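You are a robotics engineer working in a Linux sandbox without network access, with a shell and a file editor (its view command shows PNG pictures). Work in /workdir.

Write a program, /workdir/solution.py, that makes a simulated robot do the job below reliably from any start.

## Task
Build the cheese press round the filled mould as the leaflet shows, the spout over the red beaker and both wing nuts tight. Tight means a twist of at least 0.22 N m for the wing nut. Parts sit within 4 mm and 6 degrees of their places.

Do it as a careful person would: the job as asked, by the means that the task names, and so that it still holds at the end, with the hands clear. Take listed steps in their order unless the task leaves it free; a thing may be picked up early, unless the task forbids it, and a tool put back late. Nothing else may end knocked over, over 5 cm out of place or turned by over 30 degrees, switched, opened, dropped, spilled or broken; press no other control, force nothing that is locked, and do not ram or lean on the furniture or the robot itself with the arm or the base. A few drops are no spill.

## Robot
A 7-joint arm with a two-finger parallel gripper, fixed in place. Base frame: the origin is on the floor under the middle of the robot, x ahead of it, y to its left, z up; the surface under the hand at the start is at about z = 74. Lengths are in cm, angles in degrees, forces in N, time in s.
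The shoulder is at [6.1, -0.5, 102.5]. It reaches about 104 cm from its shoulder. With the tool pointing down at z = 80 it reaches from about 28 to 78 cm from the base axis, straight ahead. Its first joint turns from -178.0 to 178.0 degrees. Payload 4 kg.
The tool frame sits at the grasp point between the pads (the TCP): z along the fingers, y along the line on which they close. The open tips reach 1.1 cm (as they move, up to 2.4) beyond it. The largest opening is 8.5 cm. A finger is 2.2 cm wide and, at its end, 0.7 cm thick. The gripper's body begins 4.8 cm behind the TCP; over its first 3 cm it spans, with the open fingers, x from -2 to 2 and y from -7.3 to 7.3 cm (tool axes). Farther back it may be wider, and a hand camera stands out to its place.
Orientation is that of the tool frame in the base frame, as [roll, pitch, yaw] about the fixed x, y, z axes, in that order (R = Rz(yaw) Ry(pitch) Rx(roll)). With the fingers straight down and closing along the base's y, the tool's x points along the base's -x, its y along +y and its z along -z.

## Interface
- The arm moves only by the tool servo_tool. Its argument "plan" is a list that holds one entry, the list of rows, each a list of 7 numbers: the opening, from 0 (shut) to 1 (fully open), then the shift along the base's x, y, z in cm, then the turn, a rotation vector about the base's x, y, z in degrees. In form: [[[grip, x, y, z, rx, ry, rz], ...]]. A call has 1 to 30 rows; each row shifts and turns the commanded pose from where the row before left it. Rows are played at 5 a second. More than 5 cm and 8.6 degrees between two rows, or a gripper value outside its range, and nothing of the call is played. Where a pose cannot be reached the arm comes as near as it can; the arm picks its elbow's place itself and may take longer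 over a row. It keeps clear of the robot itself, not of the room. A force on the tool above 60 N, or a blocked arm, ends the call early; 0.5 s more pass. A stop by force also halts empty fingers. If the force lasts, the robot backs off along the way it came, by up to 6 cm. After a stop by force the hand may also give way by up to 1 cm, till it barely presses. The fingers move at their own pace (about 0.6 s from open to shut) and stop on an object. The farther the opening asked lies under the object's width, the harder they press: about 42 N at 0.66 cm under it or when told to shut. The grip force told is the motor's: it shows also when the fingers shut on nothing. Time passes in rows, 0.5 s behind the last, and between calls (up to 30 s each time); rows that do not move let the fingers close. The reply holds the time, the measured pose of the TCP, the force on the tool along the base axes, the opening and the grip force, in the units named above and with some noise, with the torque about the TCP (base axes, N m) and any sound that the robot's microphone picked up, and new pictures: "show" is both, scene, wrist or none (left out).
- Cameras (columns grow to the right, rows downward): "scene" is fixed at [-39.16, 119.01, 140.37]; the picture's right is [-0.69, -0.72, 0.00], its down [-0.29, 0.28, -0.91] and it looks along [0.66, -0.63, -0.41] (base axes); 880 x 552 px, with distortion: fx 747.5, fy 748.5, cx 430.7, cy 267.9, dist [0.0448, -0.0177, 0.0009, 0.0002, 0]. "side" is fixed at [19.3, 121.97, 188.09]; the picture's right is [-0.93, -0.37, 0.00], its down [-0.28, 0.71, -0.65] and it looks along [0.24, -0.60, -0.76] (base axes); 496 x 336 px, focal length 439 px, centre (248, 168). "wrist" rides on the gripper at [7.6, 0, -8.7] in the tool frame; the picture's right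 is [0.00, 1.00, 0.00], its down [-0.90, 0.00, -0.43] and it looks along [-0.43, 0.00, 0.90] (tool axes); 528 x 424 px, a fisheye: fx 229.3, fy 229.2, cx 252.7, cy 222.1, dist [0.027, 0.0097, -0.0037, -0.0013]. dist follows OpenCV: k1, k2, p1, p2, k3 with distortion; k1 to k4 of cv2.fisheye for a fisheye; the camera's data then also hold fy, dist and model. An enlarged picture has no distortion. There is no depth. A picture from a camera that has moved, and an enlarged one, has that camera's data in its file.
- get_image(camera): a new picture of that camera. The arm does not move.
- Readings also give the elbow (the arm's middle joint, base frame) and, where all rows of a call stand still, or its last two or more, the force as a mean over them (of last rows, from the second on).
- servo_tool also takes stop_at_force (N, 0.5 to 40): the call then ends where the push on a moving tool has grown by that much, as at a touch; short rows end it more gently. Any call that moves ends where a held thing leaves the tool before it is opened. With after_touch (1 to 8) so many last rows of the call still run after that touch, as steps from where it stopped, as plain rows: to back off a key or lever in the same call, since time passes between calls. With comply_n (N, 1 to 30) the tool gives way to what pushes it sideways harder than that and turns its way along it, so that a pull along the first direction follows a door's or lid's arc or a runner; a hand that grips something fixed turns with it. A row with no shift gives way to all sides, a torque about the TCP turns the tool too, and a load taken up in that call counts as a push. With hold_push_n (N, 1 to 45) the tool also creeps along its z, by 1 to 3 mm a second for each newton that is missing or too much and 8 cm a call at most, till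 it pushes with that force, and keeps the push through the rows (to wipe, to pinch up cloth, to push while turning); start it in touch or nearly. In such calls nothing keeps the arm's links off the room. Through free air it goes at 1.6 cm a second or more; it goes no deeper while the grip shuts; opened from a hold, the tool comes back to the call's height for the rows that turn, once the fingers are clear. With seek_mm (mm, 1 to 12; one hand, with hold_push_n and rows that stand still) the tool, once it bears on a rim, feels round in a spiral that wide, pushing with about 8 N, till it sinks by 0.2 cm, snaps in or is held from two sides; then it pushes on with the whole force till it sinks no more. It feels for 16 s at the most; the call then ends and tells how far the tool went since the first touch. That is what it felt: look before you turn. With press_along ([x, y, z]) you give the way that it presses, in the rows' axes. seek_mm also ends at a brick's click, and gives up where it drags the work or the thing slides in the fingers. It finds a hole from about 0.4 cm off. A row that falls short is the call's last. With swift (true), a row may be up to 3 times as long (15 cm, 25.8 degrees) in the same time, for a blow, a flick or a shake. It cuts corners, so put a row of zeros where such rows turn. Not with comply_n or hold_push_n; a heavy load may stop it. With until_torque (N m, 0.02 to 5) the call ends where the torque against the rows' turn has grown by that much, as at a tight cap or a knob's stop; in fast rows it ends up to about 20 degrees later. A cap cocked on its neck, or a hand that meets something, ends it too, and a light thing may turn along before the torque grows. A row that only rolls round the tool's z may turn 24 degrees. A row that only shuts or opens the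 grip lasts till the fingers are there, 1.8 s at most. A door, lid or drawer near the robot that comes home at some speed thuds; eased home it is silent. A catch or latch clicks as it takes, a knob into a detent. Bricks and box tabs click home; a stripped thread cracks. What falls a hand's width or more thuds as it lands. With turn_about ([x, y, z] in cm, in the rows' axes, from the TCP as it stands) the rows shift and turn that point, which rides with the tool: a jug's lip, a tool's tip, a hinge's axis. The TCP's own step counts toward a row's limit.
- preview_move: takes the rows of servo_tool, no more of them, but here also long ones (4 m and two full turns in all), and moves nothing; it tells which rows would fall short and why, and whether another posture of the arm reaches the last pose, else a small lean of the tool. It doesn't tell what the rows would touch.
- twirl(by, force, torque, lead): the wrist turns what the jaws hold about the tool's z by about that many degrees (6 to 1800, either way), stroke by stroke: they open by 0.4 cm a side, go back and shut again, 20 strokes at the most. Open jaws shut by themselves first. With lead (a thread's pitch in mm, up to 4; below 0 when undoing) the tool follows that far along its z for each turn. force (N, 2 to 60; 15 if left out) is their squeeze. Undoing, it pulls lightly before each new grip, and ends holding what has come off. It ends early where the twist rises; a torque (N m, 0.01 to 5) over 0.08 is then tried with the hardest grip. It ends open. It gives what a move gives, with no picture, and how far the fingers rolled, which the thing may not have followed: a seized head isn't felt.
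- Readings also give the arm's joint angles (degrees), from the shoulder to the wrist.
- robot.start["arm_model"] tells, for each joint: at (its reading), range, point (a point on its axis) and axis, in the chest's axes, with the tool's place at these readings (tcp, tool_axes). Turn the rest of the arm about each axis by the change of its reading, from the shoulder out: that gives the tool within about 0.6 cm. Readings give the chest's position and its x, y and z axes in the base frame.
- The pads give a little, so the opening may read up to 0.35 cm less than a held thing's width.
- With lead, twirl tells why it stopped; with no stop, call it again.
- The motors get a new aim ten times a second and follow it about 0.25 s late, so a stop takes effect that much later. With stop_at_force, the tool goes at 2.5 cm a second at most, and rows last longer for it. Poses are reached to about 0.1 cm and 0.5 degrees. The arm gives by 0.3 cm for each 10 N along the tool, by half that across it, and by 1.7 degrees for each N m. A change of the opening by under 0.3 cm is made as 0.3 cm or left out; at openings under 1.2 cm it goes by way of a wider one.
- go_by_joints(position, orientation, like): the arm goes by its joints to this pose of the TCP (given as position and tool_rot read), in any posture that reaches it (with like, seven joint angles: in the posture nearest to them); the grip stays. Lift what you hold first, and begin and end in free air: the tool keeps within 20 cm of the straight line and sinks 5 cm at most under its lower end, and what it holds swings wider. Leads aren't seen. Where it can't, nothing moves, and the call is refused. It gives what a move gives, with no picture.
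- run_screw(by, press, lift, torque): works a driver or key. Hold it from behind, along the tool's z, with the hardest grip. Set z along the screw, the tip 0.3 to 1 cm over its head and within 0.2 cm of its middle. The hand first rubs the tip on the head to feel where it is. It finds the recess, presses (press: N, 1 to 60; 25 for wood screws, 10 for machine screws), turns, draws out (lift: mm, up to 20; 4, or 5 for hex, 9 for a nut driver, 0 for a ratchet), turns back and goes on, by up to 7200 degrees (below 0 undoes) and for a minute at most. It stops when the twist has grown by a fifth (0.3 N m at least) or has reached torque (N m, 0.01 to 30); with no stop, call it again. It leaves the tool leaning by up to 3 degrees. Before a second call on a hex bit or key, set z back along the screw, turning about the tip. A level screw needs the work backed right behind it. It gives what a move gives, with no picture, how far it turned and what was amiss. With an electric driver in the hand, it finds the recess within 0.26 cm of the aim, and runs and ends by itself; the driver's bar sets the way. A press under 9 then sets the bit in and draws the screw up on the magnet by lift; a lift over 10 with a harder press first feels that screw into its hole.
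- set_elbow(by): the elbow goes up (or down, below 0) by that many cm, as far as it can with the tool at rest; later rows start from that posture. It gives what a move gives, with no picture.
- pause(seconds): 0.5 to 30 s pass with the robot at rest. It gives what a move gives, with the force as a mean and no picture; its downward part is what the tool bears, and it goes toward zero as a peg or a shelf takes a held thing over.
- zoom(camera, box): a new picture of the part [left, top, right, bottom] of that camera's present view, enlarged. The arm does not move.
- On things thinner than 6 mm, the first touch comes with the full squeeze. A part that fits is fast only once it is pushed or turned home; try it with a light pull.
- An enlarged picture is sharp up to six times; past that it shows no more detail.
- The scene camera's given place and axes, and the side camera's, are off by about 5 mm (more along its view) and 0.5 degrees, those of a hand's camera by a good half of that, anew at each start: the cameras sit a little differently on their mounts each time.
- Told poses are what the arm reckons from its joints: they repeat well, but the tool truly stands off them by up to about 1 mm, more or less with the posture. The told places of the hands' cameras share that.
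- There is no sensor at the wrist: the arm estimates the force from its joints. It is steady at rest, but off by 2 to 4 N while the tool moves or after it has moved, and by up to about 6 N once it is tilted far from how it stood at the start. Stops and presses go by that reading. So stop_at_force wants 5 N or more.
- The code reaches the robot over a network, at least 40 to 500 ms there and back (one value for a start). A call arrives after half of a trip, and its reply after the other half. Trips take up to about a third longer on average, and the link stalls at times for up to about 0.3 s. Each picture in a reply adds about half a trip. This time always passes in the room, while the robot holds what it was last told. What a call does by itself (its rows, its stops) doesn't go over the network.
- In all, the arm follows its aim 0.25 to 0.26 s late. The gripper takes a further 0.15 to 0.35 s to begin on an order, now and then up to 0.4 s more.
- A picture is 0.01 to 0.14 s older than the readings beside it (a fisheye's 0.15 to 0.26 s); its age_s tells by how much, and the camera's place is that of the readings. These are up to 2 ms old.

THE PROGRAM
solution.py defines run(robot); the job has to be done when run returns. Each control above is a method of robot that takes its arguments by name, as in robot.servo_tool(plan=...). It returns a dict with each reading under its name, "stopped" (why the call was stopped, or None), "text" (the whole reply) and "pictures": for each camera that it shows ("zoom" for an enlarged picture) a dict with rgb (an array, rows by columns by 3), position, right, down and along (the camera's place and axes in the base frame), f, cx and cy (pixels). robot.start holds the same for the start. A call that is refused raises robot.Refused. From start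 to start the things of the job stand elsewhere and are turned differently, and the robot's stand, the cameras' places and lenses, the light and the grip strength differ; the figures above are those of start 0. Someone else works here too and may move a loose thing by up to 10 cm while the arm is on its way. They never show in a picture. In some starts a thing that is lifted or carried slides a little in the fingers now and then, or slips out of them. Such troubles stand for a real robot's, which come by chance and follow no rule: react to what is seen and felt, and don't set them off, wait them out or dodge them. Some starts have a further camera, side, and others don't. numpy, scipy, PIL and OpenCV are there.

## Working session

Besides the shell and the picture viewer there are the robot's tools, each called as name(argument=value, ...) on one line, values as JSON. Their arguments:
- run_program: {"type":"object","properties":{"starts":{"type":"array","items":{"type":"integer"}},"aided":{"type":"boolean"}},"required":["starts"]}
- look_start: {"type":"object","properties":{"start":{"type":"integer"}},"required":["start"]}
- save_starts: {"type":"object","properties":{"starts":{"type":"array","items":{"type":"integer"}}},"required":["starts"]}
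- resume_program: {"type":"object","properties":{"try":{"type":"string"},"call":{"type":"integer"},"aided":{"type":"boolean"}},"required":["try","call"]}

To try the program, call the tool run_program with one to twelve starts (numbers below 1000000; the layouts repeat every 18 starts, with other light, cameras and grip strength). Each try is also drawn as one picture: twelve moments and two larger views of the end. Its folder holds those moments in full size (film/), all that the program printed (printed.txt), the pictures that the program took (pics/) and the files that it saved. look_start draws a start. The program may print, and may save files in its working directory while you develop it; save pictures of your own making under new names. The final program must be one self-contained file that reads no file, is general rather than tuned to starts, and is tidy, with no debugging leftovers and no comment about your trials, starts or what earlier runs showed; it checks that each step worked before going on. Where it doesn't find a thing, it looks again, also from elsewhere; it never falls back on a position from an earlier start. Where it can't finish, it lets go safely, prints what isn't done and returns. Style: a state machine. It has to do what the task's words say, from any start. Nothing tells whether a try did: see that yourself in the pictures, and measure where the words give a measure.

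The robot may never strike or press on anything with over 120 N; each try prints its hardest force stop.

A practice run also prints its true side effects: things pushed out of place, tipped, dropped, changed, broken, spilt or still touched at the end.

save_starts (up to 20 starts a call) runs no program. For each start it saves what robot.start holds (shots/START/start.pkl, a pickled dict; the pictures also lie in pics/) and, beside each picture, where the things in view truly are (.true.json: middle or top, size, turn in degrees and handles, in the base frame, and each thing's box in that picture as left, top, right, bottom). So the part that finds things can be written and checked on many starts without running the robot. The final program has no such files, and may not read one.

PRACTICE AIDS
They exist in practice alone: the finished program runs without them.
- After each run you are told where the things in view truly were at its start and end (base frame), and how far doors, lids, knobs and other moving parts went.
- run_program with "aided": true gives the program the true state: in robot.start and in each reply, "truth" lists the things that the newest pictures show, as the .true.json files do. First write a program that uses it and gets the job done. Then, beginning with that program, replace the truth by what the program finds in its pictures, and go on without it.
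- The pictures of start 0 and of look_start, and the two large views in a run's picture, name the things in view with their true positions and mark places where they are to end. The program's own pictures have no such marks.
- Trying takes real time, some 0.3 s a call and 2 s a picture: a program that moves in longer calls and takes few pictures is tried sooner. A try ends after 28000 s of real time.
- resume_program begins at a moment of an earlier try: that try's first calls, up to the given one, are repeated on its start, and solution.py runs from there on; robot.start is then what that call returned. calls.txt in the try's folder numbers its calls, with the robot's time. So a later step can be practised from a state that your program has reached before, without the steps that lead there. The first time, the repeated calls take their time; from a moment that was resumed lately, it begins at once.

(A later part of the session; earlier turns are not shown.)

View /workdir/v/a.png

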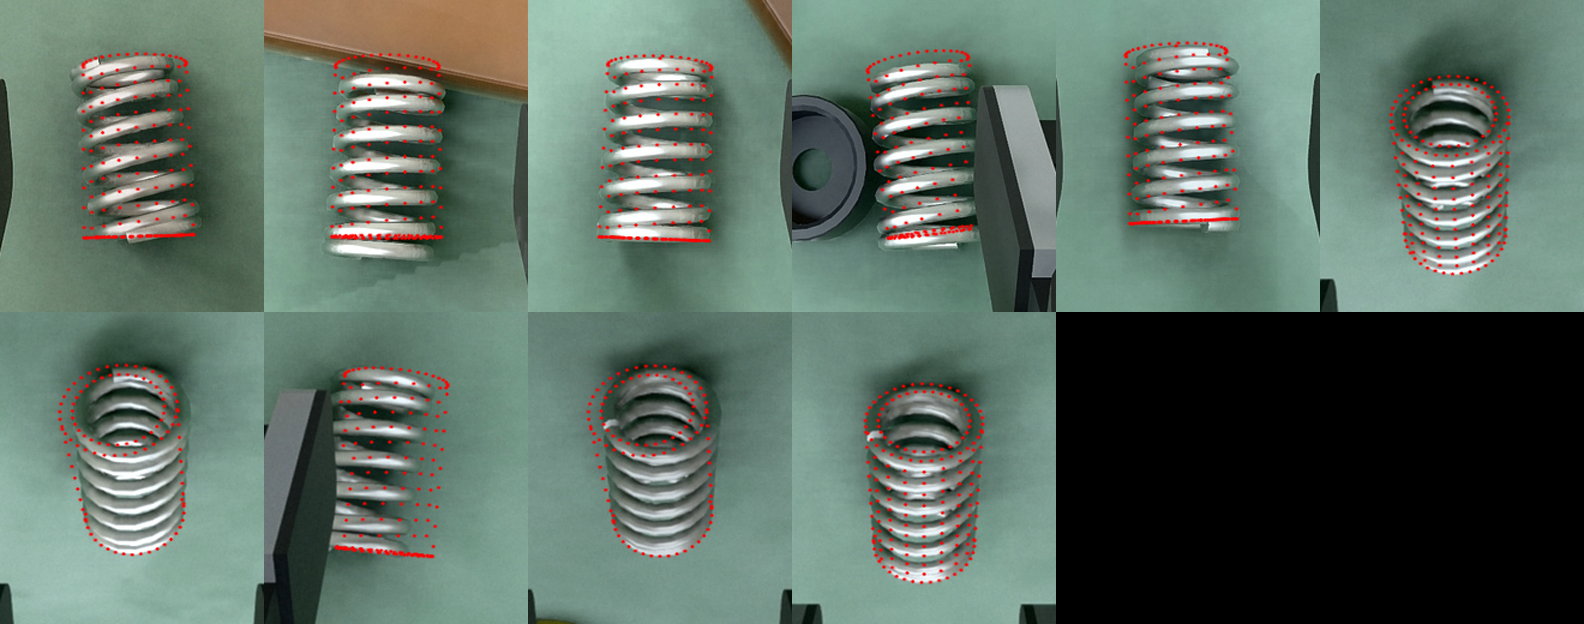

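```bash
cd /workdir && ls && wc -l src/*.py && cat build.sh
```

```text
__pycache__
build.sh
dev
pics
runs
shots
solution.py
src
src_022
src_025
src_027
src_v1
start0
v
  249 src/a_geom.py
  208 src/b_view.py
   67 src/c_hand.py
  277 src/d_arm.py
  191 src/e_parts.py
   77 src/f_sight.py
  179 src/g_plan.py
  264 src/h_bench.py
  426 src/j_job.py
 1938 total
#!/bin/bash
cd /workdir
if [ -z "$1" ]; then cat src/*.py > solution.py; else cat src/*.py dev/dbg.py "$@" > solution.py; fi
python3 -m py_compile solution.py
```

```bash
cd /workdir && cat src/a_geom.py src/b_view.py
```

```text
from contextlib import suppress
from functools import cached_property, lru_cache

import cv2
import numpy as np
from scipy.sparse.csgraph import dijkstra
from scipy.spatial.transform import Rotation

UP = np.array([0.0, 0.0, 1.0])


# ---------------------------------------------------------------- geometry

def vec(*values):
    return np.array(values, float)


def norm(v):
    return float(np.linalg.norm(v))


def unit(v):
    return v / np.maximum(np.linalg.norm(v, axis=-1, keepdims=True), 1e-9)


def wrap(angle, period=360.0):
    return (angle + period / 2) % period - period / 2


def heading(v):
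    return float(np.degrees(np.arctan2(v[1], v[0])))


def toward(azimuth):
    return vec(np.cos(np.radians(azimuth)), np.sin(np.radians(azimuth)), 0)


def turn(*rotvec):
    return Rotation.from_rotvec(rotvec, degrees=True).as_matrix()


def rotvec_of(R):
    return Rotation.from_matrix(R).as_rotvec(degrees=True)


class Pose:
    """A rigid frame: origin p, axes R."""

    def __init__(self, p, R=None):
        self.p = np.array(p, float)
        self.R = np.eye(3) if R is None else R

    def __matmul__(self, other):
        if isinstance(other, Pose):
            return Pose(self.R @ other.p + self.p, self.R @ other.R)
        return np.asarray(other, float) @ self.R.T + self.p

    def inv(self):
        return Pose(-self.R.T @ self.p, self.R.T)

    def moved(self, shift):
        return Pose(self.p + shift, self.R)

    @property
    def yaw(self):
        return heading(self.R[:, 0])

    @property
    def lean(self):
        return float(np.degrees(np.arccos(np.clip(self.R[2, 2], -1, 1))))


def upright(p, yaw=0.0):
    return Pose(p, turn(0, 0, yaw))


# Edges are arrays of rows [point, tangent].

def segment(a, b, count=None):
    a, b = np.array(a, float), np.array(b, float)
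    count = count or int(np.ceil(4.5 * np.sqrt(norm(b - a))))
    points = a + np.outer((np.arange(count) + 0.5) / count, b - a)
    return np.hstack([points, np.tile(unit(b - a), (count, 1))])


def circle(radius, z, centre=(0, 0)):
    count = int(36 * np.sqrt(radius))
    a = np.linspace(0, 2 * np.pi, count, endpoint=False)
    return np.c_[centre[0] + radius * np.cos(a), centre[1] + radius * np.sin(a), np.full(count, z),
                 -np.sin(a), np.cos(a), np.zeros(count)]


def placed(pose, edges):
    return np.hstack([pose @ edges[:, :3], edges[:, 3:] @ pose.R.T])


# ---------------------------------------------------------------- solids

SKIN = 0.04


class Solid:
    """A plane shape drawn out from z0 to z1 in a frame of its own."""

    def __init__(self, z0, z1, frame):
        self.z0, self.z1 = z0, z1
        self.frame = frame or Pose((0, 0, 0))
        self.into = self.frame.inv()

    def distance(self, points):
        local = self.into @ points
        side = self.side_distance(local[..., :2])
        level = np.maximum(self.z0 - local[..., 2], local[..., 2] - self.z1)
        return np.hypot(np.maximum(side, 0), np.maximum(level, 0)) + np.minimum(np.maximum(side, level), 0)

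    def hides(self, eye, points):
        """Which sight lines from the eye to the points pass through the solid."""
        eye = self.into @ eye
        sight = self.into @ points - eye
        rise = np.where(abs(sight[:, 2]) < 1e-9, 1e-9, sight[:, 2])
        a, b = (self.z0 + SKIN - eye[2]) / rise, (self.z1 - SKIN - eye[2]) / rise
        enter, leave = np.maximum(np.minimum(a, b), 0), np.minimum(np.maximum(a, b), 1)
        return (enter < leave) & self.crossed(eye[:2], sight[:, :2], enter, leave)

    def edges(self, eye):
        return placed(self.frame, np.vstack(self.lines(self.into @ eye)))

    @cached_property
    def points(self):
        return self.edges(vec(40, 30, 90))[:, :3]


class Tube(Solid):
    def __init__(self, outer, z0, z1, inner=0.0, frame=None):
        super().__init__(z0, z1, frame)
        self.outer, self.inner = outer, inner

    def side_distance(self, flat):
        radius = np.hypot(flat[..., 0], flat[..., 1])
        return np.maximum(radius - self.outer, self.inner - radius if self.inner else -np.inf)

    def crossed(self, eye, sight, enter, leave):
        nearest = np.clip(-(sight @ eye) / np.maximum((sight ** 2).sum(1), 1e-9), enter, leave)
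        near, first, last = (np.hypot(*(eye + t[:, None] * sight).T) for t in (nearest, enter, leave))
        return (near < self.outer - SKIN) & (np.maximum(first, last) > (self.inner and self.inner + SKIN))

    def lines(self, eye):
        lines = [circle(radius, z) for radius in (self.outer, self.inner) if radius for z in (self.z0, self.z1)]
        if norm(eye[:2]) > 1.1 * self.outer:
            half = np.degrees(np.arccos(self.outer / norm(eye[:2])))
            for side in (-1, 1):
                foot = self.outer * toward(heading(eye) + side * half)
                lines.append(segment(foot + self.z0 * UP, foot + self.z1 * UP))
        return lines


class Coil(Tube):
    """A tube of wound wire. Seen from the side, it shows the edges of its turns."""

    pitch = 0.57

    def lines(self, eye):
        if abs(unit(eye - self.z1 / 2 * UP)[2]) > 0.75:
            return super().lines(eye)
        turns = np.radians(heading(eye) + np.linspace(-56, 56, 9))
        rise, flat = self.pitch / (2 * np.pi), np.c_[np.cos(turns), np.sin(turns)]
        tangents = unit(np.c_[flat[:, ::-1] * [-1, 1], np.full(len(turns), rise)])
        return [np.c_[self.outer * flat, z + rise * (turns - turns.mean()), tangents]
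                for z in np.arange(self.z0, self.z1, self.pitch / 2)]


class Prism(Solid):
    """A convex polygon, its corners given anticlockwise."""

    def __init__(self, corners, z0, z1, frame=None):
        super().__init__(z0, z1, frame)
        self.corners = np.array(corners, float)
        self.normals = unit(np.roll(self.corners, -1, 0) - self.corners)[:, ::-1] * [1, -1]
        self.offsets = (self.normals * self.corners).sum(1)

    def side_distance(self, flat):
        return (flat @ self.normals.T - self.offsets).max(-1)

    def crossed(self, eye, sight, enter, leave):
        outward = sight @ self.normals.T
        t = (self.offsets - SKIN - self.normals @ eye) / np.where(abs(outward) < 1e-9, 1e-9, outward)
        inward = outward <= -1e-9
        return np.maximum(enter, np.where(inward, t, 0).max(1)) < np.minimum(leave, np.where(inward, 1, t).min(1))

    def lines(self, eye):
        lines = []
        for a, b in zip(self.corners, np.roll(self.corners, -1, 0)):
            lines += [segment((*a, z), (*b, z)) for z in (self.z0, self.z1)]
            if len(self.corners) == 4:
                lines.append(segment((*a, self.z0), (*a, self.z1)))
        return lines


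def box(x0, x1, y0, y1, z0, z1):
    return Prism([(x0, y0), (x1, y0), (x1, y1), (x0, y1)], z0, z1)


class Shape:
    """Solids that move together. Marks are further edges on them; faint solids show no clear edges."""

    def __init__(self, solids, marks=(), faint=()):
        self.solids, self.marks, self.clear = solids + list(faint), list(marks), solids

    @cached_property
    def points(self):
        return np.vstack([solid.points for solid in self.solids])

    @cached_property
    def bounds(self):
        return self.points.min(0), self.points.max(0)

    def distance(self, points):
        return np.min([solid.distance(points) for solid in self.solids], axis=0)

    def hides(self, eye, points):
        return np.any([np.zeros(len(points), bool)] + [solid.hides(eye, points) for solid in self.solids], axis=0)

    def edges(self, eye):
        """The edges that the eye sees."""
        edges = np.vstack([solid.edges(eye) for solid in self.clear] + self.marks)
        return edges[~self.hides(eye, edges[:, :3])]


class Thing:
    """A shape at a pose. It can stand in a larger shape like a solid."""

    def __init__(self, kind, pose):
        self.kind, self.pose = kind, pose

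    @property
    def points(self):
        return self.pose @ self.kind.points

    def distance(self, points):
        return self.kind.distance(self.pose.inv() @ points)

    def hides(self, eye, points):
        into = self.pose.inv()
        return self.kind.hides(into @ eye, into @ points)

    def edges(self, eye):
        return placed(self.pose, self.kind.edges(self.pose.inv() @ eye))


# ---------------------------------------------------------------- pictures

MODEL_ERROR = 0.012
FINE = (0.25, 0.15, 0.08, 0.06)


class View:
    """An undistorted picture with the true place of its camera."""

    def __init__(self, picture, camera, hand):
        self.rgb = picture["rgb"]
        self.f, self.centre = picture["f"], vec(picture["cx"], picture["cy"]) - 0.5
        self.camera, self.hand = camera, hand
        self.image = cv2.GaussianBlur(np.sqrt(self.rgb.astype(np.float32) * 255), (0, 0), 0.7)
        self.blurred = {}
        self.size = vec(self.rgb.shape[1], self.rgb.shape[0])

    def project(self, points):
        local = (points - self.camera.p) @ self.camera.R
        return self.f * local[..., :2] / np.maximum(local[..., 2:], 0.1) + self.centre

    def rays(self, pixels):
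        flat = (pixels - self.centre) / self.f
        return unit(np.concatenate([flat, np.ones(flat.shape[:-1] + (1,))], -1) @ self.camera.R.T)

    def on_level(self, pixels, z):
        rays = self.rays(np.asarray(pixels, float))
        return self.camera.p + rays * ((z - self.camera.p[2]) / rays[..., 2:])

    def pixels_per_cm(self, point):
        return self.f / max(0.1, (point - self.camera.p) @ self.camera.R[:, 2])

    def shows(self, points, obstacles=()):
        """Which points are in the picture, hidden neither by the hand nor by the obstacles."""
        pixels = self.project(points)
        seen = np.all((pixels > 3) & (pixels < self.size - 4), 1)
        seen &= (points - self.camera.p) @ self.camera.R[:, 2] > 1
        for thing in self.hand + list(obstacles):
            seen[seen] = ~thing.hides(self.camera.p, points[seen])
        return seen

    @cached_property
    def colours(self):
        """Masks of the colour classes, judged against the table's green in the same picture."""
        logs = np.log(cv2.GaussianBlur(self.rgb, (0, 0), 0.7).astype(np.float32) + 8)
        tints = np.dstack([logs[..., 0] - logs[..., 1], logs[..., 2] - logs[..., 1], logs[..., 1]])
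        green = (tints[..., 0] < -0.08) & (tints[..., 1] < -0.02) & (tints[..., 2] > 3.8)
        tints -= np.median(tints[green], 0) if green.mean() > 0.01 else vec(-0.23, -0.12, 5.1)
        red, blue, light = tints.transpose(2, 0, 1)
        table = (red < 0.08) & (abs(blue + 0.02) < 0.08)
        wood = (red > 0.21) & (red < 0.78) & (red - blue > 0.29) & (blue < 0.04)
        return {"table": table, "any": ~table,
                "red": red > 0.66,
                "blue": (blue > 0.2) & (red < 0.08),
                "light wood": wood & (light - blue > 0.12),
                "dark wood": wood & (light - blue < 0.2),
                "brass": (red > 0.15) & (red < 0.55) & (blue < -0.04) & (light > -0.6),
                "pale": (red > 0.09) & (red < 0.34) & (blue > -0.2) & (light > -0.55),
                "black": (light < -0.35) & (blue > 0.05) & (red < 0.25)}

    def covered(self, things):
        """A mask of the pixels that these things cover."""
        mask = np.zeros(self.rgb.shape[:2], np.uint8)
        for thing in things:
            for solid in thing.kind.solids:
                points = thing.pose @ solid.points
                points = points[(points - self.camera.p) @ self.camera.R[:, 2] > 1]
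                if len(points):
                    cv2.fillConvexPoly(mask, cv2.convexHull(np.round(self.project(points)).astype(np.int32)), 1)
        return cv2.dilate(mask, np.ones((3, 3))) > 0

    def normals(self, edges):
        along = unit(self.project(edges[:, :3] + 0.01 * edges[:, 3:]) - self.project(edges[:, :3]))
        return along[:, ::-1] * [-1, 1]

    def edge_offsets(self, edges, radius):
        """For each edge point the nearby image edge across it: its pixel, normal and strength."""
        pixels, normals = self.project(edges[:, :3]), self.normals(edges)
        steps = np.arange(-radius - 1, radius + 1.01, 0.5)
        line = pixels[:, None] + steps[:, None] * normals[:, None]
        along = (normals[:, ::-1] * [1, -1])[:, None]
        profile = sum(sample(self.image, line + k * along) for k in (-1.5, 0, 1.5)) / 3
        strength = np.linalg.norm(profile[:, 2:] - profile[:, :-2], axis=2)
        steps, middle = steps[2:-2], strength[:, 1:-1]
        peak = (middle >= strength[:, :-2]) & (middle > strength[:, 2:])
        merit = peak * np.sqrt(middle) * np.exp(-(steps / radius) ** 2)
        rows, best = np.arange(len(edges)), merit.argmax(1)
        left, top, right = (strength[rows, best + k] for k in range(3))
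        offset = steps[best] + 0.25 * (left - right) / np.minimum(left - 2 * top + right, -1e-6)
        found = peak[rows, best]
        return pixels + (offset * found)[:, None] * normals, normals, top * found

    def edge_scores(self, edges, shifts, blur):
        """How well the edges lie on image edges at each of the given shifts in space."""
        if blur not in self.blurred:
            self.blurred[blur] = cv2.GaussianBlur(self.image, (0, 0), blur)
        image = self.blurred[blur]
        across, scores = self.normals(edges) * blur, []
        for some in np.array_split(shifts, 1 + len(shifts) // 5000):
            pixels = self.project(edges[None, :, :3] + some[:, None])
            contrast = np.linalg.norm(sample(image, pixels + across) - sample(image, pixels - across), axis=2)
            scores.append((contrast / (contrast + 25)).mean(1))
        return np.concatenate(scores)


def sample(image, pixels):
    """Interpolated image values at an array of pixels of two dimensions."""
    return cv2.remap(image, np.ascontiguousarray(pixels, np.float32), None, cv2.INTER_LINEAR,
                     borderMode=cv2.BORDER_REPLICATE)


def visible_edges(view, shape, pose, obstacles=()):
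    edges = shape.edges(pose.inv() @ view.camera.p)
    return edges[view.shows(pose @ edges[:, :3], obstacles)]


def best_shift(views, shape, pose, shifts, blur, obstacles=()):
    """The pose, moved by that one of the shifts which puts its edges best on those in the views."""
    scores = -1e-3 * np.linalg.norm(shifts, axis=1)
    for view in views:
        edges = placed(pose, visible_edges(view, shape, pose, obstacles))
        if len(edges):
            pixels = max(1.0, blur * view.pixels_per_cm(edges[:, :3].mean(0)))
            scores += view.edge_scores(edges[::1 + len(edges) // 250], shifts, pixels)
    return pose.moved(shifts[scores.argmax()])


def best_turn(view, shape, pose, yaws, obstacles=()):
    """The pose, turned about the vertical by that one of the yaws which suits the view best."""
    def score(trial):
        edges = placed(trial, visible_edges(view, shape, trial, obstacles))
        return view.edge_scores(edges, np.zeros((1, 3)), 1.5)[0] if len(edges) else 0

    return max((Pose(pose.p, turn(0, 0, yaw) @ pose.R) for yaw in yaws), key=score)


def key_turn(view, kind, pose, obstacles):
    """The pose, turned till the kind's key lies on edges in the view, and whether the view shows that clearly."""
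    def evidence(yaw):
        trial = pose @ upright((0, 0, 0), yaw)
        edges = visible_edges(view, kind, trial, obstacles)
        edges = placed(trial, edges[kind.key.distance(edges[:, :3]) < 0.05])
        return len(edges) * (view.edge_scores(edges, np.zeros((1, 3)), 1.5)[0] - 0.3) if len(edges) else 0

    yaw = max(range(0, kind.period, 2), key=lambda yaw: evidence(yaw) + 1.5 * (abs(wrap(yaw, kind.period)) < 3))
    return pose @ upright((0, 0, 0), yaw), evidence(yaw) > 3


def adjust(views, shape, posed, x, spread, obstacles, reaches):
    """Adjusts the numbers x till the shape's edges, at posed(x, view), lie on those in the views.

    spread holds how far each number is expected to be from 0, reaches how far, in cm, edges are
    sought in each round. Gives x and its support: the share of the edge points that found an edge."""
    def misses(y):
        return np.concatenate([((view.project(posed(y, view) @ points) - pixels) * normals).sum(1)
                               for view, points, pixels, normals in matches])

    support = 0.0
    for reach in reaches:
        matches, rows = [], [np.zeros((0, 3))]
        for view in views:
            edges = visible_edges(view, shape, posed(x, view), obstacles)
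            if len(edges):
                seen = placed(posed(x, view), edges)
                scale = view.pixels_per_cm(seen[:, :3].mean(0))
                radius = np.clip(round(reach * scale), 2, 14)
                pixels, normals, strength = view.edge_offsets(seen, radius)
                matches.append((view, edges[:, :3], pixels, normals))
                trust = 20 / len(edges) / (0.1 + (MODEL_ERROR * scale) ** 2)
                rows.append([(found, trust, radius / 4) for found in np.clip((strength - 2) / 6, 0, 1)])
        found, trust, tolerance = np.vstack(rows).T
        if len(found) < 15:
            return x, 0.0
        for _ in range(4):
            miss = misses(x)
            slope = np.transpose([(misses(x + step) - miss) * 1e3 for step in np.diag(spread) * 1e-3])
            weighted = slope.T * (found * trust / (1 + (miss / tolerance) ** 2))
            x = x - spread * np.linalg.solve(weighted @ slope + np.eye(len(x)), weighted @ miss + x / spread)
        support = float(np.mean((abs(misses(x)) < 2.6 * tolerance) & (found > 0.3)))
    return x, support


def fit_pose(views, shape, pose, spread, obstacles=(), expected=None, basis=None, reaches=FINE):
    """The pose near this one that suits the views best, and its support.

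    spread tells how far it may be from the expected pose, along and about the axes of the basis."""
    expected = expected or pose
    basis = basis or Pose(expected.p)
    relative = basis.inv() @ expected
    change = basis.inv() @ pose @ relative.inv()

    def posed(x, _=None):
        return basis @ nudge(x) @ relative

    best, support = adjust(views, shape, posed, np.r_[change.p, rotvec_of(change.R)], spread, obstacles, reaches)
    return posed(best), support


def nudge(x):
    return Pose(x[:3], turn(*x[3:6]))


def lattice(*ranges, step):
    """The points of a grid that spans plus and minus the ranges."""
    axes = [np.arange(-(size // step), size // step + 1) * step for size in ranges]
    return np.stack(np.meshgrid(*axes), -1).reshape(-1, len(ranges))
```

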